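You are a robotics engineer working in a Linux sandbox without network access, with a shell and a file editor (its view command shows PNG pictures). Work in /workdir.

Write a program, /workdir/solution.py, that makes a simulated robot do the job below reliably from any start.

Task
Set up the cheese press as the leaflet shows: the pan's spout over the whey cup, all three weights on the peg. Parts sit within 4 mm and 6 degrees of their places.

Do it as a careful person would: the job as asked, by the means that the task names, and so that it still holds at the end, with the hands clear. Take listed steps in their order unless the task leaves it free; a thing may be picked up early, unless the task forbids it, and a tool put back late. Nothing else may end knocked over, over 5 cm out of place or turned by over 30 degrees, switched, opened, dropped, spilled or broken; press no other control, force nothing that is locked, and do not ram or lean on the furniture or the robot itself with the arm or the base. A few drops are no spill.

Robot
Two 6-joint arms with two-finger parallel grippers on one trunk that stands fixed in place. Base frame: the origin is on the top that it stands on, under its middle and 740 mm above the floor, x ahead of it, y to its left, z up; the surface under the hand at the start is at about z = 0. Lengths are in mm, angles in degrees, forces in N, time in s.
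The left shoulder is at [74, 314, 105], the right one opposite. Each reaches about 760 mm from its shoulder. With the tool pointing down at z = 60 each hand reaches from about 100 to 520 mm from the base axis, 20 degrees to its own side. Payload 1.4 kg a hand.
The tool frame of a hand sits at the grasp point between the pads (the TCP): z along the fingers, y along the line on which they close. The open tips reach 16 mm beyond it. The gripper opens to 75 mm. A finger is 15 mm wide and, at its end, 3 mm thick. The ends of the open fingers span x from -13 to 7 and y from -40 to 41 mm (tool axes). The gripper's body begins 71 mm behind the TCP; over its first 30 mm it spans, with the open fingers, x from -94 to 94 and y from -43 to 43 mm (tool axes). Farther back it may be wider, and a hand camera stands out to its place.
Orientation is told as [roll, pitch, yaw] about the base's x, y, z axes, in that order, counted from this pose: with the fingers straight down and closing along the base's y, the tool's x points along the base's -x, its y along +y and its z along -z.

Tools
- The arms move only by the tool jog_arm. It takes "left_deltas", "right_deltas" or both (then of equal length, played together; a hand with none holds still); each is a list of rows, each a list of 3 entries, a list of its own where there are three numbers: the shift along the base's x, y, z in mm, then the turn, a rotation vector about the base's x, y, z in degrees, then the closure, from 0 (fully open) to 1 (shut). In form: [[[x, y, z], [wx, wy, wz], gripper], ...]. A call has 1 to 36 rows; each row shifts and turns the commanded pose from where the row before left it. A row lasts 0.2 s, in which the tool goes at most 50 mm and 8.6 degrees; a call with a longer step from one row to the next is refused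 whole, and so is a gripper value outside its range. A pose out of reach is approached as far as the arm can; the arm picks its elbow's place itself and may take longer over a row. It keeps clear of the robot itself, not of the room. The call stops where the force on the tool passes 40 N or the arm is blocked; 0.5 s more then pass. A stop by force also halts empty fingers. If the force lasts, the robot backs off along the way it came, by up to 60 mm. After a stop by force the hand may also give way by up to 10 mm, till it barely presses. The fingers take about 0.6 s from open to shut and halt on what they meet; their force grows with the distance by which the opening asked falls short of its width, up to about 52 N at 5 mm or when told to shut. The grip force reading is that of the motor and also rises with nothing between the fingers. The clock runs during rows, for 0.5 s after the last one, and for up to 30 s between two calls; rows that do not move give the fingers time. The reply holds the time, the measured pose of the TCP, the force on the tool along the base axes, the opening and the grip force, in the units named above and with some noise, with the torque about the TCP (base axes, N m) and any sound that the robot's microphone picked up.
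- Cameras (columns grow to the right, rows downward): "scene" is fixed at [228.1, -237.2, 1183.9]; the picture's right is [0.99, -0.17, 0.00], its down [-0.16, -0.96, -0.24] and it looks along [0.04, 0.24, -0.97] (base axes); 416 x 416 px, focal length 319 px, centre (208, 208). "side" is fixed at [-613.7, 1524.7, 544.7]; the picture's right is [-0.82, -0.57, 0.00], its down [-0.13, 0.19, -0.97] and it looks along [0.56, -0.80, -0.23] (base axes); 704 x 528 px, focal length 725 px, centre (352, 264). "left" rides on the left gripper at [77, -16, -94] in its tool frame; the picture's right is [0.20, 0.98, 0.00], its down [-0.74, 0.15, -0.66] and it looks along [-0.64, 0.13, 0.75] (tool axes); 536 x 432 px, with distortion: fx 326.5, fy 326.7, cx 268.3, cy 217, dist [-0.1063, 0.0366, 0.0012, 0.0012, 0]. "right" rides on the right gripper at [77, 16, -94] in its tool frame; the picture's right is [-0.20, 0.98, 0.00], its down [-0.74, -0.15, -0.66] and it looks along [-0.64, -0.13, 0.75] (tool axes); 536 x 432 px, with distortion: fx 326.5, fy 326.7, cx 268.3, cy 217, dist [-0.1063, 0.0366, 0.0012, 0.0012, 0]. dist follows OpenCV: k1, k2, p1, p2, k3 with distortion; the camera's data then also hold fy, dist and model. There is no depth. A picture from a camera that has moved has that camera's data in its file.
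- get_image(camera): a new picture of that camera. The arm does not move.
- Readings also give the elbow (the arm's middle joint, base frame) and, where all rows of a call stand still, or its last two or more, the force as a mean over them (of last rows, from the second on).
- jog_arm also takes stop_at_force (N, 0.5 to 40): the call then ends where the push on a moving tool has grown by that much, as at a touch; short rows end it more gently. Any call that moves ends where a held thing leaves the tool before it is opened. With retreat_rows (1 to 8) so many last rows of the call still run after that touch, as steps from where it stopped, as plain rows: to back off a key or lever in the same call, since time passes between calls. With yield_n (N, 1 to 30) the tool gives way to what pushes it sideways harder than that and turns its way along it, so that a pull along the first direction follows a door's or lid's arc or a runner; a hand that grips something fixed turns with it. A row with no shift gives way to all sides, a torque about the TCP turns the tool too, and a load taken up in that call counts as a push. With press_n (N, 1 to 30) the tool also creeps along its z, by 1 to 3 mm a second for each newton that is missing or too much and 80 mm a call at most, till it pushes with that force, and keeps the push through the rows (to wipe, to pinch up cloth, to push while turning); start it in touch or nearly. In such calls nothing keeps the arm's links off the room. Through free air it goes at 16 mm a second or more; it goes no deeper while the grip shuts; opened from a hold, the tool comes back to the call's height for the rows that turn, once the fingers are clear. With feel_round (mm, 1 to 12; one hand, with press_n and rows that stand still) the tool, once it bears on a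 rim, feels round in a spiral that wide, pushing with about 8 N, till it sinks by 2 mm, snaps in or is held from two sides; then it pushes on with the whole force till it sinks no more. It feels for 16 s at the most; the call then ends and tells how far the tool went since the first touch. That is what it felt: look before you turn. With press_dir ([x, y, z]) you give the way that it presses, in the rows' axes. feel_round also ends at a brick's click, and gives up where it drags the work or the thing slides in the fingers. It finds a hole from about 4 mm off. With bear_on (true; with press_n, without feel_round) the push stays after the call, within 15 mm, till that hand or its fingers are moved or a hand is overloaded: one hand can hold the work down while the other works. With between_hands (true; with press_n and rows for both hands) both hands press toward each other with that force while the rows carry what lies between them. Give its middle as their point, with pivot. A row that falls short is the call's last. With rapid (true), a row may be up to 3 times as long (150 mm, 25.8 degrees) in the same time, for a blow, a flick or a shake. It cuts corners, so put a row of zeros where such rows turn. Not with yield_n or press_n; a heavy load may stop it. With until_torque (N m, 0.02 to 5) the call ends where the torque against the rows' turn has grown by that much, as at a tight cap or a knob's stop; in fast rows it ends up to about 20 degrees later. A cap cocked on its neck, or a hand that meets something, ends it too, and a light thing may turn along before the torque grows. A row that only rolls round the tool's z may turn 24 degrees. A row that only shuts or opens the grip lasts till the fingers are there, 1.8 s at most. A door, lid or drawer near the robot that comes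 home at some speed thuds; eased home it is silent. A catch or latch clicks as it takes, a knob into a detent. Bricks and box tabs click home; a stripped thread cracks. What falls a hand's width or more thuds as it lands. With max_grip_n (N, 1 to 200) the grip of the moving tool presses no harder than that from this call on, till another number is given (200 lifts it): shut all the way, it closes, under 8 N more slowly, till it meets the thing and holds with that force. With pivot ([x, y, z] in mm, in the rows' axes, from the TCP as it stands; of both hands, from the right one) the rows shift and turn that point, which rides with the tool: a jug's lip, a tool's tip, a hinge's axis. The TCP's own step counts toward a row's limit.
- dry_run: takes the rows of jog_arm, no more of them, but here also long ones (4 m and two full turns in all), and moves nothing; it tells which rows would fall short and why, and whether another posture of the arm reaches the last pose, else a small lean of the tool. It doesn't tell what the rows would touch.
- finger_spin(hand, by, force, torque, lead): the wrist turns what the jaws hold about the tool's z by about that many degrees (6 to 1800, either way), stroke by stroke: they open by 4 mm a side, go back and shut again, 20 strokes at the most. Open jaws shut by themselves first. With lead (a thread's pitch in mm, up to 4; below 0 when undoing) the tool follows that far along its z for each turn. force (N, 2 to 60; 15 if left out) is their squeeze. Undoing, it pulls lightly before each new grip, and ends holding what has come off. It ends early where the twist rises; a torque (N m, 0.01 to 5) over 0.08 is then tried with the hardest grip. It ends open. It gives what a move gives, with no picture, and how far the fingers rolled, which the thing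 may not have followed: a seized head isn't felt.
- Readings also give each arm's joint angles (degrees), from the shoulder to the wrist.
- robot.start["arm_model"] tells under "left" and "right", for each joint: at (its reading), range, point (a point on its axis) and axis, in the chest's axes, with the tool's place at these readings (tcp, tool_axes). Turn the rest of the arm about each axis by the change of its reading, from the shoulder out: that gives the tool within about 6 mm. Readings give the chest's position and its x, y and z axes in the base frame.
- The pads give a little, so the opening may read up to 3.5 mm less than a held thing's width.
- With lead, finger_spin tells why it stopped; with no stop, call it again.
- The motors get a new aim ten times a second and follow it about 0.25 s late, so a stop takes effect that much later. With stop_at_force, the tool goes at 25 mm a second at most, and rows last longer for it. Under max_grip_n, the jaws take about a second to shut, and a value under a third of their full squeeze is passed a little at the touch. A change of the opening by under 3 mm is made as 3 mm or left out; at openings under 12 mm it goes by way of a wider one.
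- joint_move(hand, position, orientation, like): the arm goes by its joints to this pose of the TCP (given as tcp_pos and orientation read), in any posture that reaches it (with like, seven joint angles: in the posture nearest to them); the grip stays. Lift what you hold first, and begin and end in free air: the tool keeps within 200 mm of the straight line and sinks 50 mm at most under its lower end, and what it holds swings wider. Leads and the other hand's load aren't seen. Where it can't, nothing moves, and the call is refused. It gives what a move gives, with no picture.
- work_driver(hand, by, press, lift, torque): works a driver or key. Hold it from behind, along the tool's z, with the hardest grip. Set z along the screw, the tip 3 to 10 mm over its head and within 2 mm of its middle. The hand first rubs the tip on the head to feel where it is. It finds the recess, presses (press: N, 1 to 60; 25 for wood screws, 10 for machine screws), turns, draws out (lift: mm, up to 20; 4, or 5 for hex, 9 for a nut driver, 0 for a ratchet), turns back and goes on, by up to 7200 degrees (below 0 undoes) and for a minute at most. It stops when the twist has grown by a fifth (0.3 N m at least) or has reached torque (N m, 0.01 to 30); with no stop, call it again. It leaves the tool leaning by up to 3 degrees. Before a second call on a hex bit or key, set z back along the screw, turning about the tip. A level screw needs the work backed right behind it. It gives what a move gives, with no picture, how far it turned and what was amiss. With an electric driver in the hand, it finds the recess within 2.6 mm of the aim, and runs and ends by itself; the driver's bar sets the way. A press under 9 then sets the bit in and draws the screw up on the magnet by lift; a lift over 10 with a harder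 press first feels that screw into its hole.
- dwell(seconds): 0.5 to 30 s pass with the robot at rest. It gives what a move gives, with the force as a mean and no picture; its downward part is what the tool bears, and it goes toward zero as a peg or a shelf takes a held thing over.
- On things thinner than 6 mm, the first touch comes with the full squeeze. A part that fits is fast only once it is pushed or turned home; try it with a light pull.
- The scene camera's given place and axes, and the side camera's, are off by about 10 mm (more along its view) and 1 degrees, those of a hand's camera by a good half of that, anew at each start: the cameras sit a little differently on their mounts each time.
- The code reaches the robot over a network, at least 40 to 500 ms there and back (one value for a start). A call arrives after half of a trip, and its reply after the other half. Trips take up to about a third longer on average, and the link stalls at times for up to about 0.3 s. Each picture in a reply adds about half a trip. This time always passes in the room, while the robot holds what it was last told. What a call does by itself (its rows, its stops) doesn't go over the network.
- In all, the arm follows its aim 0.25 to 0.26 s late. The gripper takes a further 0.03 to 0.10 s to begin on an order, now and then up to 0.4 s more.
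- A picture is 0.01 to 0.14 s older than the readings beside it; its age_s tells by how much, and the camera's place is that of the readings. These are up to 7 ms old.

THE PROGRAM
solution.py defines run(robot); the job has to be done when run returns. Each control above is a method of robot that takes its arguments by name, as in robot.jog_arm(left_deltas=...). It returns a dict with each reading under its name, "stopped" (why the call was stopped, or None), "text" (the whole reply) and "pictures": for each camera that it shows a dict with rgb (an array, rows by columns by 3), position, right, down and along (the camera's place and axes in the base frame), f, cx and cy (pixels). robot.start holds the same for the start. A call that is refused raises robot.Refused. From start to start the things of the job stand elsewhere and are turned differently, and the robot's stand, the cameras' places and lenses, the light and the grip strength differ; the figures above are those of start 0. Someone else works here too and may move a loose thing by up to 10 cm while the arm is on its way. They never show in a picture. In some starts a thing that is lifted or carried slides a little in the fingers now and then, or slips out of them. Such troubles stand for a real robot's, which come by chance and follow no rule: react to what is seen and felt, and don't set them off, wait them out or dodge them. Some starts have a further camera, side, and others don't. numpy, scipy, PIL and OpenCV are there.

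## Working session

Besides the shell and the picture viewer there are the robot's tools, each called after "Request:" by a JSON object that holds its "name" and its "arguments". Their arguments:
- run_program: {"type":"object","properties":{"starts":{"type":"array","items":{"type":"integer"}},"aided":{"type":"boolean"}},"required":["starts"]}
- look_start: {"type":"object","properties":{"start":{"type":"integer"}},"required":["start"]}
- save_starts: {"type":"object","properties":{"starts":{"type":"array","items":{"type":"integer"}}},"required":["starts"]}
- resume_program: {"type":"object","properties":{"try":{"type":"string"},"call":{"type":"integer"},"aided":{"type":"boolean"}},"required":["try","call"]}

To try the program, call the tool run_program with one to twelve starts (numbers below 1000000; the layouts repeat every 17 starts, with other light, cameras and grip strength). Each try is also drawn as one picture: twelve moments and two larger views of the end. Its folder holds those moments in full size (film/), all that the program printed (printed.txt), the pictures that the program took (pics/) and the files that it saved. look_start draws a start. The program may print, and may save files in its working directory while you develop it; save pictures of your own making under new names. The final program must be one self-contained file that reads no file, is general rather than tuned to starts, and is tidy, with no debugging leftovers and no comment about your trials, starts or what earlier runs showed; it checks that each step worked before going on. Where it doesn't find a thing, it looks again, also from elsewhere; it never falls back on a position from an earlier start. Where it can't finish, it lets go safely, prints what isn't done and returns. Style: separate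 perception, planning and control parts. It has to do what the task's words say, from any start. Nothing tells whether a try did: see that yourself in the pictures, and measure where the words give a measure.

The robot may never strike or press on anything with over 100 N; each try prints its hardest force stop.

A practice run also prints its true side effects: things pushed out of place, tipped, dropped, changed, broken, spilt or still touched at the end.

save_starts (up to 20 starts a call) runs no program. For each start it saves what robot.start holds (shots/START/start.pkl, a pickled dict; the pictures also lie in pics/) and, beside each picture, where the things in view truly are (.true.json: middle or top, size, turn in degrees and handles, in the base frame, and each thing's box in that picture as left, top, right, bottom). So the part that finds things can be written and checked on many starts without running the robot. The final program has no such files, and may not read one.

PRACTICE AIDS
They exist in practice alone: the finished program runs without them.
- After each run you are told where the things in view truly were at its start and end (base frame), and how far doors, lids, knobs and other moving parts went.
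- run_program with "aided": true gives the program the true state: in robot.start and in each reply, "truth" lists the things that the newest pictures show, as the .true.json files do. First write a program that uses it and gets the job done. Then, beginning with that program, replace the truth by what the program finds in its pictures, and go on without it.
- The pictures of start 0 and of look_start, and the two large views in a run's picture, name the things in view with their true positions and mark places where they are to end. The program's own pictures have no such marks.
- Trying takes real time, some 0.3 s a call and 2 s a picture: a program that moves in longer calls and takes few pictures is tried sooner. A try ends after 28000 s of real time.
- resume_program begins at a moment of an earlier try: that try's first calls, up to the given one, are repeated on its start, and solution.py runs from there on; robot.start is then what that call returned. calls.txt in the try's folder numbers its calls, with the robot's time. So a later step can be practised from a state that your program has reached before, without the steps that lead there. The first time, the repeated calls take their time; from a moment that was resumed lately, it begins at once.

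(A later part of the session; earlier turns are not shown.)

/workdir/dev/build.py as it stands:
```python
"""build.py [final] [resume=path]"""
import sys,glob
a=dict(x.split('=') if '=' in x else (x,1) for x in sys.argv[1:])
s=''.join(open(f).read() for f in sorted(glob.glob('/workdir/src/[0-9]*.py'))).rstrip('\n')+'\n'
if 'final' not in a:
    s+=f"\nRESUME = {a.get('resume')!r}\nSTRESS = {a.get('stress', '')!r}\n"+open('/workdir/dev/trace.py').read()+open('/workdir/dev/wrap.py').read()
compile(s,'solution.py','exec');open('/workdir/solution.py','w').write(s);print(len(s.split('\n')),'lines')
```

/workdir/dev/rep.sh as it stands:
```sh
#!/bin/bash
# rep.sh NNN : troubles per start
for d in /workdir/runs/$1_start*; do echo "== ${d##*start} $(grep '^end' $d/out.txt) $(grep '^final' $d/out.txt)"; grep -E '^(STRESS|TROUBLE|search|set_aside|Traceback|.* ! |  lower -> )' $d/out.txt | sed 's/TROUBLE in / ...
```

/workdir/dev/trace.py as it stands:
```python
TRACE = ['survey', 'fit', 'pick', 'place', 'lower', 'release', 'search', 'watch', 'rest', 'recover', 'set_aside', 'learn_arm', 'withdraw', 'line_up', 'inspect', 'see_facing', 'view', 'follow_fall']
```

```bash
cd /workdir; cat src/1_*.py src/2_*.py src/3_*.py
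```

```text
"""Sets up the cheese press: cup, pan, mould, follower, block, four posts, plate, three weights.

Perception fits outline models of the parts to the pictures and fuses the fits in one Kalman
filter, which also learns how far the arms and cameras lie from their readings. Planning picks
grasps, viewpoints and collision-free routes. Control moves the soft arms on to a pose. The job
takes the leaflet's steps in order and checks each one. Units are mm and degrees.
"""
from collections import namedtuple
from contextlib import suppress
from functools import lru_cache

import cv2
import numpy as np
from scipy.linalg import block_diag
from scipy.spatial import ConvexHull, KDTree
from scipy.spatial.transform import Rotation

# ======================================================================================
# Geometry
# ======================================================================================

DEG = np.pi / 180
norm = np.linalg.norm


def spin(vector):
    """Rotation matrices of rotation vectors."""
    vector = np.array(vector, float)
    matrices = Rotation.from_rotvec(vector.reshape(-1, 3), degrees=True).as_matrix()
    return matrices.reshape(vector.shape[:-1] + (3, 3))


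def frame(place=(0, 0, 0), axes=np.eye(3)):
    place, axes = np.asarray(place, float), np.asarray(axes, float)
    out = np.zeros(np.broadcast_shapes(place.shape[:-1], axes.shape[:-2]) + (4, 4))
    out[..., :3, :3], out[..., :3, 3], out[..., 3, 3] = axes, place, 1
    return out


def shift(x=0, y=0, z=0):
    return frame(np.stack(np.broadcast_arrays(x, y, z), -1))


def turn(axis, angle):
    """Frames turned about the axis 'x', 'y' or 'z'."""
    angle = np.asarray(angle, float) * DEG
    i, j = {'x': (1, 2), 'y': (2, 0), 'z': (0, 1)}[axis]
    out = np.tile(np.eye(4), angle.shape + (1, 1))
    out[..., i, i] = out[..., j, j] = np.cos(angle)
    out[..., j, i], out[..., i, j] = np.sin(angle), -np.sin(angle)
    return out


def inverse(pose):
    axes = np.swapaxes(pose[..., :3, :3], -1, -2)
    return frame(-(axes @ pose[..., :3, 3:])[..., 0], axes)


def carry(pose, points):
    """Points (n x 3) of a frame, told in the frame's parent."""
    return points @ np.swapaxes(pose[..., :3, :3], -1, -2) + pose[..., None, :3, 3]


def from_twist(twist):
    """The frame of a twist: three shifts, then a rotation vector."""
    return frame(twist[..., :3], spin(twist[..., 3:]))


def to_twist(pose):
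    return np.r_[pose[:3, 3], Rotation.from_matrix(pose[:3, :3]).as_rotvec(degrees=True)]


def adjoint(pose):
    """Maps a small twist of a frame to the same motion told in the frame's parent."""
    axes, out = pose[:3, :3], np.zeros((6, 6))
    out[:3, :3] = out[3:, 3:] = axes
    out[:3, 3:] = np.cross(pose[:3, 3], axes.T).T * DEG
    return out


def tilt(pose):
    return np.arccos(np.clip(pose[..., 2, 2], -1, 1)) / DEG


def bearing(vector):
    return np.arctan2(vector[..., 1], vector[..., 0]) / DEG


def mesh(*ranges):
    """All combinations of the ranges, one to a row."""
    return np.stack(np.meshgrid(*ranges, indexing='ij'), -1).reshape(-1, len(ranges)).astype(float)


def ring(radius, z, count, x=0, y=0):
    angle = (np.arange(count) + .5) * 2 * np.pi / count
    return np.c_[x + radius * np.cos(angle), y + radius * np.sin(angle), np.full(count, z)]


def rod(start, end, radius):
    """Balls (x, y, z, radius) that fill a rod."""
    count = int(norm(np.subtract(end, start)) / radius) + 2
    return np.c_[np.linspace(start, end, count), np.full(count, radius)]


def between(low, high, start, step):
    """The part (enter, leave) of each ray start + t * step that lies between two bounds."""
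    step = np.where(np.abs(step) < 1e-9, 1e-9, step)
    a, b = (low - start) / step, (high - start) / step
    return np.minimum(a, b), np.maximum(a, b)


class Hull:
    """A convex solid."""

    def __init__(self, corners):
        self.corners = np.array(corners, float)
        planes = np.unique(ConvexHull(self.corners).equations.round(5), axis=0)
        self.normals, self.offsets = planes[:, :3], planes[:, 3]

    def distance(self, points):
        return (points @ self.normals.T + self.offsets).max(-1)

    def blocks(self, eye, points, grow):
        height = self.normals @ eye + self.offsets - grow
        rate = (points - eye) @ self.normals.T
        crossing = -height / np.where(np.abs(rate) < 1e-9, 1e-9, rate)
        enter = np.where(rate <= -1e-9, crossing, 0).max(1)
        leave = np.where(rate > -1e-9, crossing, 1).min(1)
        return np.maximum(enter, 0) < np.minimum(leave, 1)


class Box(Hull):
    def __init__(self, xs, ys, zs):
        super().__init__(mesh(xs, ys, zs))
        self.middle, self.half = self.corners.mean(0), np.ptp(self.corners, axis=0) / 2

    def distance(self, points):
        beyond = np.abs(points - self.middle) - self.half
        return norm(np.maximum(beyond, 0), axis=-1) + np.minimum(beyond.max(-1), 0)

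    def balls(self):
        radius = self.half.min()
        points = mesh(*(np.linspace(-h, h, int(h / 10 + 1.9)) for h in self.half - radius))
        return np.c_[points + self.middle, np.full(len(points), radius)]


class Tube:
    """An upright cylinder, hollow if it has a bore."""

    def __init__(self, radius, low, high, bore=0, x=0, y=0):
        self.radius, self.low, self.high, self.bore = radius, low, high, bore
        self.axis = np.array([x, y], float)
        self.corners = np.array([(x + radius * a, y + radius * b, z)
                                 for a, b in ((1, 0), (0, 1), (-1, 0), (0, -1)) for z in (low, high)])

    def distance(self, points):
        r = np.hypot(points[..., 0] - self.axis[0], points[..., 1] - self.axis[1])
        across = np.maximum(r - self.radius, self.bore - r) if self.bore else r - self.radius
        along = np.maximum(self.low - points[..., 2], points[..., 2] - self.high)
        outside = np.hypot(np.maximum(across, 0), np.maximum(along, 0))
        return outside + np.minimum(np.maximum(across, along), 0)

    def balls(self):
        if self.radius < 13:
            inset = min(self.radius, (self.high - self.low) / 2)
            return rod((*self.axis, self.low + inset), (*self.axis, self.high - inset), self.radius)
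        levels = np.linspace(self.low, self.high, int((self.high - self.low) / 30 + 1.8))
        points = np.concatenate([ring(self.radius, z, int(self.radius / 2.5), *self.axis) for z in levels])
        return np.c_[points, np.zeros(len(points))]

    def blocks(self, eye, points, grow):
        step, start = points - eye, eye[:2] - self.axis
        enter, leave = between(self.low - grow, self.high + grow, eye[2], step[:, 2])
        square = (step[:, :2] ** 2).sum(1) + 1e-9
        nearest = -(step[:, :2] @ start) / square
        miss = start @ start - nearest ** 2 * square

        def chord(radius):
            return np.sqrt(np.maximum(radius ** 2 - miss, 0) / square)

        outer = chord(self.radius + grow)
        enter = np.maximum(np.maximum(enter, 0), nearest - outer)
        leave = np.minimum(np.minimum(leave, 1), nearest + outer)
        inner = chord(self.bore - grow) if self.bore else 0
        return (enter < leave) & ((enter < nearest - inner) | (leave > nearest + inner))


# ======================================================================================
# The parts of the press, each in its own frame: origin in the middle of its foot, z up
# ======================================================================================

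Rim = namedtuple('Rim', 'radius z x y', defaults=(0, 0))
Wall = namedtuple('Wall', 'radius low high x y flare', defaults=(0, 0, 0))


def loop(xs, ys, z):
    """The four sides of a level rectangle."""
    corners = [(xs[i], ys[j], z) for i, j in ((0, 0), (1, 0), (1, 1), (0, 1), (0, 0))]
    return list(zip(corners, corners[1:]))


def box_lines(xs, ys, zs):
    uprights = [((x, y, zs[0]), (x, y, zs[1])) for x in xs for y in ys]
    return loop(xs, ys, zs[0]) + loop(xs, ys, zs[1]) + uprights


class Shape:
    """Solids that hide and collide, and the edges that show in a picture."""

    def __init__(self, solids, rims=(), walls=(), lines=()):
        self.solids, self.rims, self.walls, self.lines = solids, rims, walls, list(lines)
        corners = np.concatenate([s.corners for s in solids] or [np.reshape(self.lines, (-1, 3))])
        self.middle, self.half = (corners.min(0) + corners.max(0)) / 2, np.ptp(corners, axis=0) / 2
        self.reach = norm(corners - self.middle, axis=1).max()

    def distance(self, points):
        return np.min([solid.distance(points) for solid in self.solids], axis=0)

    def balls(self):
        return np.concatenate([solid.balls() for solid in self.solids])

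    def outline(self, eye, step):
        """Points about a step apart on the edges as seen from the eye, and the edges' directions."""
        points, directions, lines = [], [], list(self.lines)
        for radius, z, x, y in self.rims:
            spokes = ring(1, 0, max(8, int(2 * np.pi * radius / step)))
            points.append(spokes * radius + (x, y, z))
            directions.append(np.cross((0, 0, 1), spokes))
        for radius, low, high, x, y, flare in self.walls:
            toward = eye[:2] - (x, y)
            cosine = (radius + flare * (eye[2] - low) / (high - low)) / (norm(toward) + 1e-9)
            for angle in bearing(toward) * DEG + np.arccos(np.clip(cosine, -1, 1)) * np.array([-1, 1]):
                lines.append([(x + r * np.cos(angle), y + r * np.sin(angle), z)
                              for r, z in ((radius, low), (radius + flare, high))])
        for start, end in np.array(lines, float):
            along, length = end - start, norm(end - start)
            seen = norm(np.cross(along, start - eye)) / norm(start - eye)
            count = int(seen / step + .7)
            points.append(start + along * (np.arange(count)[:, None] + .5) / max(count, 1))
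            directions.append(np.tile(along / length, (count, 1)))
        return np.concatenate(points), np.concatenate(directions)


def spout_lines():
    sides = [((59, s * y, z), (111, s * y, z - 1)) for s in (-1, 1) for y, z in ((11.2, 16), (8.2, 16), (11.2, 4))]
    return sides + [((111, s * 11.2, 3), (111, s * 11.2, 15)) for s in (-1, 1)] + [((111, -11, 3), (111, 11, 3))]


HOLES = mesh((-72, 72), (-62, 62))
CUP_SEAT = 128

# period: the turn after which a part looks the same (0 if round). spots: points by their colours.
# A grip pinches at a height, aside of the axis (on a wall) or across it, with the tool leaning.
Kind = namedtuple('Kind', 'name shape period spots rest mass grip', defaults=(0, None))
Grip = namedtuple('Grip', 'width opening force heights leans aside headings',
                  defaults=((0,), tuple(range(0, 360, 10))))

BASE = Kind('base', Shape(
    [Box((-95, 95), (-85, 85), (0, 50)), Box((95, 168), (-40, 40), (0, 6)),
     Tube(65, 50, 52.8, 60), Tube(32, 6, 10.3, 26.4, CUP_SEAT)],
    rims=[Rim(8.2, 50, *hole) for hole in HOLES]
    + [Rim(59.9, 52.8), Rim(65.4, 52.8), Rim(65.2, 50), Rim(26.4, 10.3, CUP_SEAT), Rim(32, 10.3, CUP_SEAT)],
    lines=box_lines((-95, 95), (-85, 85), (0, 50)) + loop((95, 168), (-40, 40), 6) + loop((95, 168), (-40, 40), 0)),
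    360, {'wood': np.r_[ring(76, 50, 12), ring(40, 50, 4)]}, 0)
CUP = Kind('whey cup', Shape(
    [Tube(24.4, 0, 20, 22), Tube(26.2, 20, 38, 23.5), Tube(27.9, 38, 40, 24.8), Tube(24, 0, 3)],
    rims=[Rim(27.9, 40), Rim(24.8, 40), Rim(24.4, 0)], walls=[Wall(24.4, 0, 40, flare=3.5)]),
    0, {'blue': ring(18, 40, 10)}, 7, .03, Grip(55, 75, 14, (32,), (0, 10, 20, 30, 40)))
PAN = Kind('drip pan', Shape(
    [Tube(58.5, 0, 20, 55.3), Tube(58, 0, 6), Box((57, 111), (-11.2, 11.2), (4, 15))],
    rims=[Rim(58.5, 20), Rim(55.3, 20), Rim(58.5, 0)], walls=[Wall(58.5, 0, 20)], lines=spout_lines()),
    360, {'steel': np.r_[ring(42, 15, 10), ring(15, 15, 4)]}, 7, .1,
    Grip(3, 24, 60, (24,), (0, 10, 20, 30, 40), (-56.9, 56.9), tuple(range(30, 360, 60))))
SPOUT = Shape(PAN.shape.solids, lines=spout_lines())
MOULD = Kind('cheese mould', Shape(
    [Tube(44, 0, 80, 40.8), Tube(41, 0, 55)],
    rims=[Rim(44, 80), Rim(40.8, 80), Rim(44, 0)], walls=[Wall(44, 0, 80)]),
    0, {'pale': np.r_[ring(36, 80, 10), ring(25, 25, 6)], 'curd': ring(20, 58, 8)}, 7, .3,
    Grip(3, 26, 60, (71,), (0, 10, 20, 30, 40), (-42.4, 42.4)))
FOLLOWER = Kind('follower', Shape(
    [Tube(39, 1, 11), Tube(11, 11, 34), Tube(8, 34, 37)],
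    rims=[Rim(39, 1.2), Rim(39, 11), Rim(11, 11.5), Rim(11, 34), Rim(8.1, 37)],
    walls=[Wall(39, 1, 11), Wall(11, 12, 34)]),
    0, {'wood': np.r_[ring(31, 11, 10), ring(10, 20, 3)]}, 7, .04, Grip(22, 44, 40, (30,), (0, 10, 20, 30, 40, 50)))
BLOCK = Kind('pusher block', Shape(
    [Tube(26, 0, 44.5)], rims=[Rim(26, .6), Rim(26, 44)], walls=[Wall(26, .6, 44)]),
    0, {'wood': np.r_[ring(18, 45, 8), ring(15, 12, 5)]}, 7, .06, Grip(52, 75, 40, (29,), (0, 10, 20, 30, 40, 50)))
POST = Kind('guide post', Shape(
    [Tube(8, 3, 182), Tube(5, 0, 185)],
    rims=[Rim(8, 182), Rim(5, 185), Rim(8, 3), Rim(5, 0)], walls=[Wall(8, 3, 182)]),
    0, {'wood': np.linspace((0, 0, 40), (0, 0, 178), 14)}, 8, .025, Grip(16, 44, 60, (125, 140, 155), (20, 30, 40, 50)))
PLATE = Kind('pressing plate', Shape(
    [Box((-95, 95), (-80, 80), (0, 13.6)), Tube(7.8, 13, 102), Tube(5, 102, 105)],
    rims=[Rim(10.2, 13.6, *hole) for hole in HOLES] + [Rim(7.8, 13.6), Rim(7.8, 102), Rim(5, 105)],
    walls=[Wall(7.8, 14, 102)], lines=box_lines((-95, 95), (-80, 80), (0, 13.6))),
    180, {'wood': np.r_[ring(72, 14, 12), ring(35, 14, 4)]}, 8, .28, Grip(16, 50, 60, (70, 85), (30, 40, 45, 50, 55)))
WEIGHT = Kind('weight', Shape(
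    [Tube(27, 1, 25, 11), Tube(26, 25, 26, 10.7), Tube(12, 0, 24, 8.8)],
    rims=[Rim(27, 1), Rim(26, 26), Rim(10.7, 26)], walls=[Wall(27, 1, 25)]),
    0, {'iron': np.r_[ring(19, 26, 10), ring(15, 8, 4)]}, 7, .41,
    Grip(54, 75, 60, (21,), (0, 10, 20, 30, 35, 40, 45, 50)))

SOCKETS = np.arange(4) * 55.


def rack(xs, filled):
    """A row of sockets on a board, with or without posts in them."""
    solids = [Tube(15.7, 0, 24, 8.5, x) for x in xs] + [Tube(8, 0, 185, x=x) for x in xs if filled]
    rims = [Rim(r, z, x) for x in xs for r, z in ((15.7, 0), (15.7, 24), (8, 24)) + ((8, 183),) * filled]
    walls = [Wall(r, low, high, x) for x in xs for r, low, high in ((15.7, 0, 24),) + ((8, 24, 182),) * filled]
    return Shape(solids, rims, walls)


RACK = Kind('rack of posts', rack(SOCKETS, True), 360, {**POST.spots, 'dark': ring(14, 3, 8)}, 8)


# ======================================================================================
# The robot's build
# ======================================================================================

JOINT_AXES = 'zyyyxz'
JOINT_ORIGINS = ((0, 0, 0), (20, 0, 0), (0, 0, 264), (-60, 0, 245), (0, 0, 74), (0, 0, 0))
JOINT_ZERO = np.array([0, 0, 0, 0, 90, 0])
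JOINT_LOW = np.array([-148, -88, 28, -88, 20, -118])
JOINT_HIGH = np.array([148, 118, 175, 88, 160, 118])
TCP = np.array([44.1, 0, 166.3])
LINK_MASSES = ((1, (0, 0, 132), 1.47), (2, (-50, 0, 120), .98), (3, (0, 0, 55), .47),
               (4, (0, 0, 35), .4), (5, (5, 0, 90), .6))
FINGERS_DOWN = turn('y', 180)
OPENING = 75
FINGER_FRONT = 7.3
FINGER_SECTIONS = ((13.5, -3.8, 2.7), (.7, -15.3, 4.9), (-13.9, -29, 7.4), (-32, -50, 14.9),
                   (-51, -88, 22.7), (-68, -88, 22.7))


class Kinematics:
    """One arm as drawn. Side is 1 for the left and -1 for the right."""

    def __init__(self, side):
        self.side = side
        self.shoulder = np.array([60., 300 * side, 105])
        self.signs = np.array([-side, 1, 1, 1, -side, -side])

    def links(self, joints):
        """The frames of the six links and of the tool."""
        angles, pose, out = self.signs * (joints - JOINT_ZERO), frame(self.shoulder), []
        for i, (axis, origin) in enumerate(zip(JOINT_AXES, JOINT_ORIGINS)):
            pose = pose @ frame(origin) @ turn(axis, angles[..., i])
            out.append(pose)
        return out + [pose @ frame(TCP)]

    def tool(self, joints):
        return self.links(joints)[-1]

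    def solve(self, tool):
        """Joint angles for tool poses, elbow up; NaN where the arm is too short."""
        wrist = tool[..., :3, 3] - tool[..., :3, :3] @ TCP - self.shoulder
        swing = bearing(wrist)
        axes = turn('z', -swing) @ tool
        pitch = np.arctan2(axes[..., 0, 2], axes[..., 2, 2])
        pitch = np.where(pitch < -1, pitch + 2 * np.pi, pitch)
        out = np.hypot(wrist[..., 0], wrist[..., 1]) - 20 - 74 * np.sin(pitch)
        up = wrist[..., 2] - 74 * np.cos(pitch)
        upper, fore = 264, np.hypot(60, 245)
        cosine = (out ** 2 + up ** 2 - upper ** 2 - fore ** 2) / (2 * upper * fore)
        bend = np.arccos(np.where(np.abs(cosine) > .995, np.nan, cosine))
        lift = np.arctan2(out, up) - np.arctan2(fore * np.sin(bend), upper + fore * np.cos(bend))
        elbow = bend + np.arctan2(60, 245)
        angles = [swing * DEG, lift, elbow, pitch - lift - elbow,
                  -np.arcsin(np.clip(axes[..., 1, 2], -1, 1)), np.arctan2(axes[..., 1, 0], axes[..., 1, 1])]
        return np.stack(angles, -1) / DEG * self.signs + JOINT_ZERO

    def screws(self, joints):
        """The twist of the tool, told at the base's origin, for one degree of each joint."""
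        links = self.links(joints)
        columns = [adjoint(link)[:, 3 + 'xyz'.index(axis)] for link, axis in zip(links, JOINT_AXES)]
        return np.array(columns).T * self.signs

    def torques(self, joints, masses):
        """Torque of gravity (N m) on the joints from masses (link, place, kg)."""
        links, screws, out = self.links(joints), self.screws(joints), np.zeros(6)
        for link, place, mass in masses:
            x, y, _ = carry(links[link], np.array([place], float))[0]
            rise = screws[2] / DEG + screws[3] * y - screws[4] * x
            out[:link + 1] -= rise[:link + 1] * mass * 9.81e-3
        return out


def finger_point(side, width, x, thickness, z):
    return x, side * (width / 2 + thickness), z


def finger_outline(width):
    """The edges of both fingers that the hand's own camera sees against the room."""
    chains = (((FINGER_FRONT, 0, 13), (FINGER_FRONT, 2.7, 13), (FINGER_FRONT, 7.4, -13.9),
               (FINGER_FRONT, 22.7, -51), (FINGER_FRONT, 22.7, -58)),
              ((-3.8, 0, 13), (-15.3, 0, .7), (-34, 1.3, -19.5)))
    return Shape([], lines=[(finger_point(side, width, *a), finger_point(side, width, *b))
                            for side in (-1, 1) for chain in chains for a, b in zip(chain, chain[1:])])


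@lru_cache(64)
def gripper_solids(width):
    """The gripper in the tool frame, as far as it hides things."""
    solids = [Box((-12, 10), (-64, 64), (-72, -58)), Box((-90, -68), (-64, 64), (-72, -58)),
              Box((-90, 10), (-43, 43), (-101, -71)), Tube(32, -200, -101, x=-44)]
    for side in (-1, 1):
        for sections in (FINGER_SECTIONS[:3], FINGER_SECTIONS[2:]):
            solids.append(Hull([finger_point(side, width, x, t, z) for z, back, thickness in sections
                                for x in (back, FINGER_FRONT) for t in (0, thickness)]))
    return solids


@lru_cache(64)
def finger_balls(width):
    """Balls that fill both fingers, in the tool frame."""
    levels, backs, thicknesses = np.array(FINGER_SECTIONS[::-1]).T
    balls = []
    for z in (13, 8, 2, -5, -13, -22, -33, -45, -58):
        radius, back = np.interp(z, levels, thicknesses) / 2, np.interp(z, levels, backs)
        count = int((FINGER_FRONT - back) / max(6, 2 * radius)) + 2
        for x in np.linspace(back + radius / 2, FINGER_FRONT - radius / 2, count):
            balls += [(*finger_point(side, width, x, radius, z), radius) for side in (-1, 1)]
    return np.array(balls)


def palm_balls(camera):
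    """Balls that fill the gripper's body, its camera and the camera's stalk, in the tool frame."""
    housing = camera[:3, 3] - 10 * camera[:3, 2]
    body = np.c_[mesh((-76, -52, -28, -4), (-29, 0, 29), (-88,)), np.full(12, 18)]
    return np.r_[rod((-1, -56, -68), (-1, 56, -68), 11), rod((-79, -56, -68), (-79, 56, -68), 11), body,
                 rod((-44, 0, -115), (-44, 0, -185), 36), [(*housing, 21)], rod(housing, (-10, 0, -125), 13)]


FINGER_BALLS = len(finger_balls(0))
LINK_BALLS = ((1, rod((0, 0, 50), (0, 0, 264), 45)), (2, rod((-50, 0, 50), (-60, 0, 245), 42)),
              (3, rod((0, 0, 10), (0, 0, 74), 42)))
LINK_SOLIDS = ((1, Tube(45, -45, 305)), (2, Tube(45, -20, 285, x=-55)), (3, Tube(42, -35, 110)))
```

```bash
cd /workdir; python3 dev/build.py stress=drop.all:.1,drop.pos:.25,move.all:.07,move.bas:.15
```

```text
2404 lines
```

Request:
{"name": "run_program", "arguments": {"starts": [228,229,230,231,232,233,234,235], "aided": true}}

```text
start 228: the program ran to its end; ended at 860 s after 742 calls; force stops 0; side effects: none; picture: runs/022_start228/film.png
truly, at the start (base frame, mm): cheese press base middle [223.0, 100.0, 27.0], turned -174.0 degrees; guide post middle [505.0, 500.0, 101.0], turned -90.0 degrees; guide post middle [505.0, 445.0, 101.0], turned -90.0 degrees; guide post middle [505.0, 390.0, 101.0], turned -90.0 degrees; guide post middle [505.0, 335.0, 101.0], turned -90.0 degrees; whey cup middle [193.0, -533.0, 28.0], turned 43.0 degrees; drip pan middle [236.0, -262.0, 18.0], turned -158.0 degrees; filled cheese mould middle [400.0, -319.0, 48.0], turned -87.0 degrees; round follower middle [417.0, -433.0, 27.0], turned -87.0 degrees; pusher block middle [328.0, -521.0, 31.0], turned -15.0 degrees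; pressing plate middle [242.0, 441.0, 61.0], turned -92.0 degrees; iron weight middle [397.0, 342.0, 21.0], turned -116.0 degrees; iron weight middle [380.0, 263.0, 21.0], turned -90.0 degrees; iron weight middle [470.0, 263.0, 21.0], turned -90.0 degrees; right press board middle [330.0, -408.0, 4.0], turned -87.0 degrees; left press board middle [390.0, 375.0, 17.0], turned -90.0 degrees
truly, at the end (base frame, mm): cheese press base middle [223.0, 100.0, 27.0], turned -174.0 degrees; guide post middle [181.0, 158.0, 113.0], turned -154.0 degrees; guide post middle [324.0, 174.0, 113.0], turned -133.0 degrees; guide post middle [195.0, 35.0, 113.0], turned -164.0 degrees; guide post middle [338.0, 51.0, 113.0], turned -144.0 degrees; whey cup middle [132.0, 89.0, 26.0], turned 109.0 degrees; drip pan middle [232.0, 101.0, 60.0], turned -174.0 degrees; filled cheese mould middle [258.0, 104.0, 96.0], turned -24.0 degrees; round follower middle [259.0, 105.0, 129.0], turned -6.0 degrees; pusher block middle [260.0, 105.0, 145.0], turned 70.0 degrees; pressing plate middle [258.0, 105.0, 220.0], turned -174.0 degrees; iron weight middle [259.0, 105.0, 221.0], turned 161.0 degrees; iron weight middle [259.0, 104.0, 247.0], turned -114.0 degrees; iron weight middle [259.0, 105.0, 195.0], turned -113.0 degrees; right press board middle [330.0, -408.0, 4.0], turned -87.0 degrees; left press board middle [390.0, 375.0, 17.0], turned -90.0 degrees
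The cheese press is set up.

start 229: the program ran to its end; ended at 1306 s after 887 calls; force stops 0; side effects: none; picture: runs/022_start229/film.png
truly, at the start (base frame, mm): cheese press base middle [374.0, 163.0, 27.0], turned 108.0 degrees; guide post middle [505.0, 650.0, 101.0], turned -90.0 degrees; guide post middle [505.0, 595.0, 101.0], turned -90.0 degrees; guide post middle [505.0, 540.0, 101.0], turned -90.0 degrees; guide post middle [505.0, 485.0, 101.0], turned -90.0 degrees; whey cup middle [292.0, -352.0, 28.0], turned 116.0 degrees; drip pan middle [230.0, -212.0, 18.0], turned 154.0 degrees; filled cheese mould middle [411.0, -178.0, 48.0], turned -89.0 degrees; round follower middle [427.0, -314.0, 27.0], turned -43.0 degrees; pusher block middle [370.0, -424.0, 28.0], turned -178.0 degrees; pressing plate middle [330.0, 570.0, 61.0], turned -90.0 degrees; iron weight middle [241.0, 423.0, 21.0], turned 165.0 degrees; iron weight middle [380.0, 413.0, 21.0], turned -90.0 degrees; iron weight middle [470.0, 413.0, 21.0], turned -90.0 degrees; right press board middle [338.0, -264.0, 4.0], turned -89.0 degrees; left press board middle [390.0, 525.0, 17.0], turned -90.0 degrees
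truly, at the end (base frame, mm): cheese press base middle [374.0, 163.0, 27.0], turned 109.0 degrees; guide post middle [304.0, 178.0, 113.0], turned -157.0 degrees; guide post middle [422.0, 217.0, 113.0], turned -153.0 degrees; guide post middle [350.0, 41.0, 113.0], turned -172.0 degrees; whey cup middle [345.0, 249.0, 26.0], turned 15.0 degrees; drip pan middle [378.0, 154.0, 60.0], turned 109.0 degrees; filled cheese mould middle [385.0, 129.0, 96.0], turned -56.0 degrees; round follower middle [386.0, 131.0, 129.0], turned 10.0 degrees; pusher block middle [387.0, 131.0, 145.0], turned -77.0 degrees; pressing plate middle [386.0, 129.0, 220.0], turned 108.0 degrees; iron weight middle [385.0, 129.0, 247.0], turned 46.0 degrees; iron weight middle [385.0, 128.0, 221.0], turned -137.0 degrees; iron weight middle [385.0, 130.0, 195.0], turned -137.0 degrees; right press board middle [338.0, -264.0, 4.0], turned -89.0 degrees; left press board middle [390.0, 525.0, 17.0], turned -90.0 degrees; washing basin middle [616.0, -350.0, 43.0], turned -90.0 degrees
The cheese press is set up.

start 230: the program ran to its end; ended at 1127 s after 851 calls; force stops 0; side effects: none; picture: runs/022_start230/film.png
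truly, at the start (base frame, mm): cheese press base middle [334.0, 157.0, 27.0], turned -88.0 degrees; guide post middle [500.0, 642.0, 101.0], turned -89.0 degrees; guide post middle [500.0, 587.0, 101.0], turned -89.0 degrees; guide post middle [501.0, 532.0, 101.0], turned -89.0 degrees; guide post middle [502.0, 477.0, 101.0], turned -89.0 degrees; whey cup middle [292.0, -378.0, 28.0], turned -30.0 degrees; drip pan middle [202.0, -231.0, 18.0], turned 97.0 degrees; filled cheese mould middle [420.0, -180.0, 48.0], turned -90.0 degrees; round follower middle [385.0, -291.0, 27.0], turned -85.0 degrees; pusher block middle [455.0, -399.0, 31.0], turned 72.0 degrees; pressing plate middle [296.0, 565.0, 61.0], turned -8.0 degrees; iron weight middle [278.0, 400.0, 21.0], turned -5.0 degrees; iron weight middle [379.0, 403.0, 21.0], turned -89.0 degrees; iron weight middle [469.0, 405.0, 21.0], turned -89.0 degrees; right press board middle [345.0, -265.0, 4.0], turned -90.0 degrees; left press board middle [387.0, 515.0, 17.0], turned -89.0 degrees
truly, at the end (base frame, mm): cheese press base middle [334.0, 157.0, 27.0], turned -88.0 degrees; guide post middle [268.0, 262.0, 113.0], turned -129.0 degrees; guide post middle [274.0, 119.0, 113.0], turned -172.0 degrees; guide post middle [392.0, 268.0, 113.0], turned -130.0 degrees; guide post middle [398.0, 124.0, 113.0], turned -151.0 degrees; whey cup middle [338.0, 65.0, 26.0], turned 81.0 degrees; drip pan middle [335.0, 167.0, 60.0], turned -87.0 degrees; filled cheese mould middle [333.0, 195.0, 96.0], turned -55.0 degrees; round follower middle [333.0, 196.0, 129.0], turned -22.0 degrees; pusher block middle [332.0, 196.0, 145.0], turned 155.0 degrees; pressing plate middle [334.0, 193.0, 220.0], turned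 -88.0 degrees; iron weight middle [332.0, 194.0, 247.0], turned -19.0 degrees; iron weight middle [333.0, 194.0, 221.0], turned -132.0 degrees; iron weight middle [334.0, 194.0, 195.0], turned -132.0 degrees; right press board middle [345.0, -265.0, 4.0], turned -90.0 degrees; left press board middle [387.0, 515.0, 17.0], turned -89.0 degrees
The cheese press is set up.

start 231: the program ran to its end; ended at 1172 s after 864 calls; force stops 0; side effects: none; picture: runs/022_start231/film.png
truly, at the start (base frame, mm): cheese press base middle [398.0, 53.0, 27.0], turned -93.0 degrees; guide post middle [500.0, 542.0, 101.0], turned -90.0 degrees; guide post middle [500.0, 487.0, 101.0], turned -90.0 degrees; guide post middle [500.0, 432.0, 101.0], turned -90.0 degrees; guide post middle [499.0, 377.0, 101.0], turned -90.0 degrees; whey cup middle [198.0, -492.0, 28.0], turned -162.0 degrees; drip pan middle [229.0, -202.0, 18.0], turned 128.0 degrees; filled cheese mould middle [408.0, -260.0, 48.0], turned 160.0 degrees; round follower middle [405.0, -381.0, 27.0], turned -89.0 degrees; pusher block middle [343.0, -513.0, 28.0], turned -180.0 degrees; pressing plate middle [312.0, 440.0, 61.0], turned -8.0 degrees; iron weight middle [245.0, 290.0, 21.0], turned 156.0 degrees; iron weight middle [374.0, 305.0, 21.0], turned -90.0 degrees; iron weight middle [464.0, 305.0, 21.0], turned -90.0 degrees; right press board middle [320.0, -352.0, 4.0], turned -89.0 degrees; left press board middle [384.0, 417.0, 17.0], turned -90.0 degrees
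truly, at the end (base frame, mm): cheese press base middle [398.0, 53.0, 27.0], turned -93.0 degrees; guide post middle [341.0, 165.0, 113.0], turned -149.0 degrees; guide post middle [334.0, 21.0, 113.0], turned -158.0 degrees; guide post middle [464.0, 159.0, 113.0], turned -127.0 degrees; guide post middle [458.0, 15.0, 113.0], turned -143.0 degrees; whey cup middle [392.0, -38.0, 26.0], turned -11.0 degrees; drip pan middle [397.0, 63.0, 60.0], turned -93.0 degrees; filled cheese mould middle [398.0, 89.0, 96.0], turned -156.0 degrees; round follower middle [400.0, 90.0, 129.0], turned -31.0 degrees; pusher block middle [401.0, 90.0, 145.0], turned -85.0 degrees; pressing plate middle [400.0, 89.0, 220.0], turned -92.0 degrees; iron weight middle [398.0, 88.0, 247.0], turned -175.0 degrees; iron weight middle [401.0, 88.0, 221.0], turned -149.0 degrees; iron weight middle [400.0, 89.0, 195.0], turned -141.0 degrees; right press board middle [320.0, -352.0, 4.0], turned -89.0 degrees; left press board middle [385.0, 417.0, 17.0], turned -90.0 degrees
The cheese press is set up.

start 232: the program ran to its end; ended at 1073 s after 847 calls; force stops 0; side effects: none; picture: runs/022_start232/film.png
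truly, at the start (base frame, mm): cheese press base middle [348.0, 93.0, 27.0], turned 164.0 degrees; guide post middle [501.0, 564.0, 101.0], turned -88.0 degrees; guide post middle [502.0, 510.0, 101.0], turned -88.0 degrees; guide post middle [504.0, 455.0, 101.0], turned -88.0 degrees; guide post middle [505.0, 400.0, 101.0], turned -88.0 degrees; whey cup middle [237.0, -519.0, 28.0], turned 153.0 degrees; drip pan middle [245.0, -227.0, 18.0], turned 51.0 degrees; filled cheese mould middle [413.0, -283.0, 48.0], turned -88.0 degrees; round follower middle [289.0, -414.0, 27.0], turned 110.0 degrees; pusher block middle [394.0, -508.0, 31.0], turned 129.0 degrees; pressing plate middle [328.0, 479.0, 61.0], turned -88.0 degrees; iron weight middle [281.0, 329.0, 21.0], turned -122.0 degrees; iron weight middle [371.0, 320.0, 21.0], turned -165.0 degrees; iron weight middle [462.0, 317.0, 21.0], turned 90.0 degrees; right press board middle [341.0, -371.0, 4.0], turned -88.0 degrees; left press board middle [389.0, 436.0, 17.0], turned -88.0 degrees
truly, at the end (base frame, mm): cheese press base middle [348.0, 93.0, 27.0], turned 164.0 degrees; guide post middle [331.0, 162.0, 113.0], turned -147.0 degrees; guide post middle [297.0, 43.0, 113.0], turned -157.0 degrees; guide post middle [470.0, 122.0, 113.0], turned -129.0 degrees; guide post middle [435.0, 3.0, 113.0], turned -140.0 degrees; whey cup middle [260.0, 118.0, 26.0], turned -161.0 degrees; drip pan middle [357.0, 88.0, 60.0], turned 165.0 degrees; filled cheese mould middle [384.0, 82.0, 96.0], turned -42.0 degrees; round follower middle [383.0, 83.0, 129.0], turned -150.0 degrees; pusher block middle [383.0, 82.0, 145.0], turned -167.0 degrees; pressing plate middle [382.0, 82.0, 220.0], turned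 163.0 degrees; iron weight middle [382.0, 81.0, 247.0], turned 167.0 degrees; iron weight middle [381.0, 81.0, 221.0], turned 147.0 degrees; iron weight middle [381.0, 82.0, 195.0], turned 28.0 degrees; right press board middle [341.0, -371.0, 4.0], turned -88.0 degrees; left press board middle [389.0, 436.0, 17.0], turned -88.0 degrees
The cheese press is set up.

start 233: the program ran to its end; ended at 1174 s after 806 calls; force stops 0; side effects: none; picture: runs/022_start233/film.png
truly, at the start (base frame, mm): cheese press base middle [349.0, 71.0, 27.0], turned -111.0 degrees; guide post middle [505.0, 550.0, 101.0], turned -90.0 degrees; guide post middle [505.0, 495.0, 101.0], turned -90.0 degrees; guide post middle [505.0, 440.0, 101.0], turned -90.0 degrees; guide post middle [505.0, 385.0, 101.0], turned -90.0 degrees; whey cup middle [261.0, -525.0, 26.0], turned -12.0 degrees; drip pan middle [225.0, -317.0, 18.0], turned 95.0 degrees; filled cheese mould middle [390.0, -271.0, 48.0], turned -172.0 degrees; round follower middle [430.0, -395.0, 27.0], turned -90.0 degrees; pusher block middle [373.0, -499.0, 31.0], turned -168.0 degrees; pressing plate middle [389.0, 452.0, 61.0], turned -90.0 degrees; iron weight middle [235.0, 320.0, 20.0], turned -89.0 degrees; iron weight middle [369.0, 301.0, 21.0], turned -127.0 degrees; iron weight middle [470.0, 313.0, 21.0], turned -90.0 degrees; right press board middle [345.0, -365.0, 4.0], turned -90.0 degrees; left press board middle [390.0, 425.0, 17.0], turned -90.0 degrees
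truly, at the end (base frame, mm): cheese press base middle [349.0, 71.0, 27.0], turned -111.0 degrees; guide post middle [330.0, 194.0, 113.0], turned -142.0 degrees; guide post middle [278.0, 60.0, 113.0], turned -157.0 degrees; guide post middle [446.0, 150.0, 113.0], turned -131.0 degrees; guide post middle [394.0, 15.0, 113.0], turned -151.0 degrees; whey cup middle [315.0, -15.0, 26.0], turned 127.0 degrees; drip pan middle [351.0, 80.0, 60.0], turned -111.0 degrees; filled cheese mould middle [361.0, 106.0, 96.0], turned -138.0 degrees; round follower middle [362.0, 106.0, 129.0], turned -26.0 degrees; pusher block middle [362.0, 105.0, 145.0], turned -79.0 degrees; pressing plate middle [361.0, 104.0, 220.0], turned -111.0 degrees; iron weight middle [360.0, 103.0, 247.0], turned -111.0 degrees; iron weight middle [361.0, 104.0, 221.0], turned -168.0 degrees; iron weight middle [362.0, 104.0, 195.0], turned -92.0 degrees; right press board middle [345.0, -365.0, 4.0], turned -90.0 degrees; left press board middle [390.0, 425.0, 17.0], turned -90.0 degrees
The cheese press is set up.

start 234: the program ran to its end; ended at 1070 s after 753 calls; force stops 0; side effects: none; picture: runs/022_start234/film.png
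truly, at the start (base frame, mm): cheese press base middle [317.0, 67.0, 27.0], turned -101.0 degrees; guide post middle [505.0, 550.0, 101.0], turned -90.0 degrees; guide post middle [505.0, 495.0, 101.0], turned -90.0 degrees; guide post middle [505.0, 440.0, 101.0], turned -90.0 degrees; guide post middle [505.0, 385.0, 101.0], turned -90.0 degrees; whey cup middle [418.0, -497.0, 28.0], turned 165.0 degrees; drip pan middle [218.0, -287.0, 18.0], turned -109.0 degrees; filled cheese mould middle [401.0, -276.0, 48.0], turned -94.0 degrees; round follower middle [408.0, -376.0, 27.0], turned -99.0 degrees; pusher block middle [232.0, -496.0, 31.0], turned 20.0 degrees; pressing plate middle [274.0, 469.0, 61.0], turned 20.0 degrees; iron weight middle [290.0, 313.0, 21.0], turned -90.0 degrees; iron weight middle [446.0, 419.0, 21.0], turned 174.0 degrees; iron weight middle [470.0, 313.0, 21.0], turned -90.0 degrees; right press board middle [321.0, -356.0, 4.0], turned -94.0 degrees; left press board middle [390.0, 425.0, 17.0], turned -90.0 degrees
truly, at the end (base frame, mm): cheese press base middle [317.0, 67.0, 27.0], turned -101.0 degrees; guide post middle [276.0, 186.0, 113.0], turned -145.0 degrees; guide post middle [250.0, 44.0, 113.0], turned -171.0 degrees; guide post middle [399.0, 163.0, 113.0], turned -131.0 degrees; guide post middle [372.0, 21.0, 113.0], turned -141.0 degrees; whey cup middle [299.0, -22.0, 26.0], turned -91.0 degrees; drip pan middle [318.0, 76.0, 60.0], turned -101.0 degrees; filled cheese mould middle [323.0, 103.0, 96.0], turned -38.0 degrees; round follower middle [323.0, 104.0, 129.0], turned -30.0 degrees; pusher block middle [323.0, 104.0, 145.0], turned 148.0 degrees; pressing plate middle [325.0, 104.0, 220.0],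 turned -100.0 degrees; iron weight middle [324.0, 104.0, 247.0], turned -155.0 degrees; iron weight middle [324.0, 104.0, 221.0], turned 128.0 degrees; iron weight middle [324.0, 104.0, 195.0], turned -136.0 degrees; right press board middle [321.0, -356.0, 4.0], turned -94.0 degrees; left press board middle [390.0, 425.0, 17.0], turned -90.0 degrees
The cheese press is set up.

start 235: the program ran to its end; ended at 1262 s after 855 calls; force stops 0; side effects: none; picture: runs/022_start235/film.png
truly, at the start (base frame, mm): cheese press base middle [342.0, 150.0, 27.0], turned -170.0 degrees; guide post middle [505.0, 550.0, 101.0], turned -90.0 degrees; guide post middle [505.0, 495.0, 101.0], turned -90.0 degrees; guide post middle [505.0, 440.0, 101.0], turned -90.0 degrees; guide post middle [505.0, 385.0, 101.0], turned -90.0 degrees; whey cup middle [207.0, -502.0, 28.0], turned 177.0 degrees; drip pan middle [268.0, -363.0, 18.0], turned 89.0 degrees; filled cheese mould middle [408.0, -274.0, 48.0], turned 6.0 degrees; round follower middle [417.0, -470.0, 27.0], turned 109.0 degrees; pusher block middle [305.0, -521.0, 31.0], turned -121.0 degrees; pressing plate middle [330.0, 470.0, 61.0], turned -90.0 degrees; iron weight middle [452.0, 399.0, 21.0], turned -2.0 degrees; iron weight middle [258.0, 320.0, 21.0], turned -39.0 degrees; iron weight middle [470.0, 313.0, 21.0], turned -90.0 degrees; right press board middle [329.0, -385.0, 4.0], turned -92.0 degrees; left press board middle [390.0, 425.0, 17.0], turned -90.0 degrees
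truly, at the end (base frame, mm): cheese press base middle [342.0, 150.0, 27.0], turned -170.0 degrees; guide post middle [296.0, 205.0, 113.0], turned -144.0 degrees; guide post middle [319.0, 83.0, 113.0], turned -161.0 degrees; guide post middle [438.0, 231.0, 113.0], turned -119.0 degrees; guide post middle [460.0, 109.0, 113.0], turned -125.0 degrees; whey cup middle [251.0, 134.0, 26.0], turned -94.0 degrees; drip pan middle [351.0, 153.0, 60.0], turned -169.0 degrees; filled cheese mould middle [379.0, 158.0, 96.0], turned 41.0 degrees; round follower middle [378.0, 158.0, 129.0], turned 175.0 degrees; pusher block middle [379.0, 159.0, 145.0], turned -26.0 degrees; pressing plate middle [377.0, 158.0, 220.0], turned -170.0 degrees; iron weight middle [376.0, 159.0, 221.0], turned -38.0 degrees; iron weight middle [376.0, 159.0, 247.0], turned -111.0 degrees; iron weight middle [376.0, 159.0, 195.0], turned -50.0 degrees; right press board middle [329.0, -385.0, 4.0], turned -92.0 degrees; left press board middle [390.0, 425.0, 17.0], turned -90.0 degrees
The cheese press is set up.
```

```bash
cd /workdir; W=150 N=22 dev/rep.sh 022
```

```text
== 228 end #741 t860 real1679 cpu184 final pos0.2z20 pos1.1z20 pos0.9z20 pos1.5z20 cup1.4z6 pan0.9z50y0 mou1.3z56 fol1.2z110 blo1.4z122 pla1.8z168y0 wei1.2z208 wei0.4z234 wei1.2z182
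== 229 end #886 t1305 real2463 cpu196 final pos1.6z20 pos1.0z20 pos1.0z20 pos1.1z20 cup0.9z6 pan0.9z50y0 mou1.0z56 fol2.5z110 blo2.7z122 pla0.5z168y-1 wei1.0z234 wei1.0z208 wei1.8z182
      1 pick: Missing('the whey cup was not in sight') @['pick', 'expect']
      1 search cup #71 t136
      1 STRESS drop pos
      1 pick: Trouble('the guide post slid through the fingers') @['pick']
      1 STRESS drop pos
      1 pick: Trouble('the guide post slid through the fingers') @['pick']
      1 STRESS drop wei
      1 pick: Stopped('injected slip') @['pick']
      1 search wei #816 t1198
== 230 end #850 t1126 real2256 cpu210 final pos1.3z20 pos0.8z20 pos0.4z20 pos0.9z20 cup1.0z6 pan0.9z50y1 mou1.5z56 fol2.5z110 blo2.6z122 pla1.4z168y0 wei0.9z234 wei0.6z208 wei1.4z182
      1   lower -> False
      1 STRESS move mou [-60.2 -16.1   0. ]
      1 pick: Missing('the cheese mould was not in sight') @['pick', 'expect']
      1 search mou #186 t290
      1 STRESS drop pos
      1 pick: Trouble('the guide post slid through the fingers') @['pick']
== 231 end #863 t1171 real2207 cpu200 final pos0.9z20 pos0.3z20 pos1.8z20 pos0.7z20 cup1.3z6 pan1.5z50y0 mou2.0z56 fol0.6z110 blo1.2z122 pla0.5z168y1 wei2.4z234 wei1.8z208 wei0.5z182
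      1 STRESS move bas [28. 28.  0.]
      1 line_up: Missing('the base was not in sight') @['line_up', 'check']
      1 search bas #50 t101
      1 STRESS drop fol
      1 pick: Stopped('injected slip') @['pick']
      1 search fol #213 t340
      1 STRESS drop pos
      1 pick: Stopped('injected slip') @['pick']
      1 STRESS drop wei
      1 pick: Stopped('injected slip') @['pick']
      1 search wei #643 t881
      1 STRESS drop wei
      1 pick: Stopped('injected slip') @['pick']
      1 search wei #722 t989
== 232 end #846 t1073 real2164 cpu186 final pos0.4z20 pos0.3z20 pos0.9z20 pos0.5z20 cup0.2z6 pan1.9z50y1 mou1.3z56 fol0.1z110 blo0.9z122 pla1.4z168y-1 wei2.2z234 wei2.8z208 wei2.3z182
      1 STRESS move blo [-32.1  32.1   0. ]
      1 pick: Missing('the pusher block was not in sight') @['pick', 'expect']
      1 search blo #238 t339
      1 STRESS drop blo
      1 pick: Stopped('injected slip') @['pick']
      1 search blo #262 t382
      1 STRESS drop pos
      1 pick: Stopped('injected slip') @['pick']
== 233 end #805 t1173 real2138 cpu187 final pos0.5z20 pos0.4z20 pos0.2z20 pos0.7z20 cup1.3z6 pan1.6z50y0 mou1.4z56 fol0.9z110 blo0.1z122 pla1.5z168y0 wei2.9z234 wei1.5z208 wei1.1z182
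      1 STRESS drop pos
      1 pick: Stopped('injected slip') @['pick']
== 234 end #752 t1069 real2047 cpu181 final pos1.1z20 pos0.6z20 pos1.4z20 pos1.1z20 cup1.0z6 pan1.2z50y0 mou1.0z56 fol1.5z110 blo1.5z122 pla1.6z168y1 wei1.2z234 wei1.2z208 wei1.2z182
== 235 end #854 t1262 real2338 cpu199 final pos0.3z20 pos1.2z20 pos1.1z20 pos1.3z20 cup0.9z6 pan2.0z50y1 mou2.0z56 fol1.7z110 blo2.9z122 pla1.9z168y0 wei3.3z208 wei3.3z234 wei3.3z182
      1 STRESS move pan [24.5 24.5  0. ]
      1 STRESS drop pan
      1 pick: Stopped('injected slip') @['pick']
      1 search pan #88 t166
      1 STRESS move mou [ 23.9 -23.9   0. ]
      1 STRESS drop fol
      1 pick: Stopped('injected slip') @['pick']
      1 search fol #255 t400
      1 STRESS drop wei
      1 pick: Stopped('injected slip') @['pick']
      1 search wei #675 t1000
```

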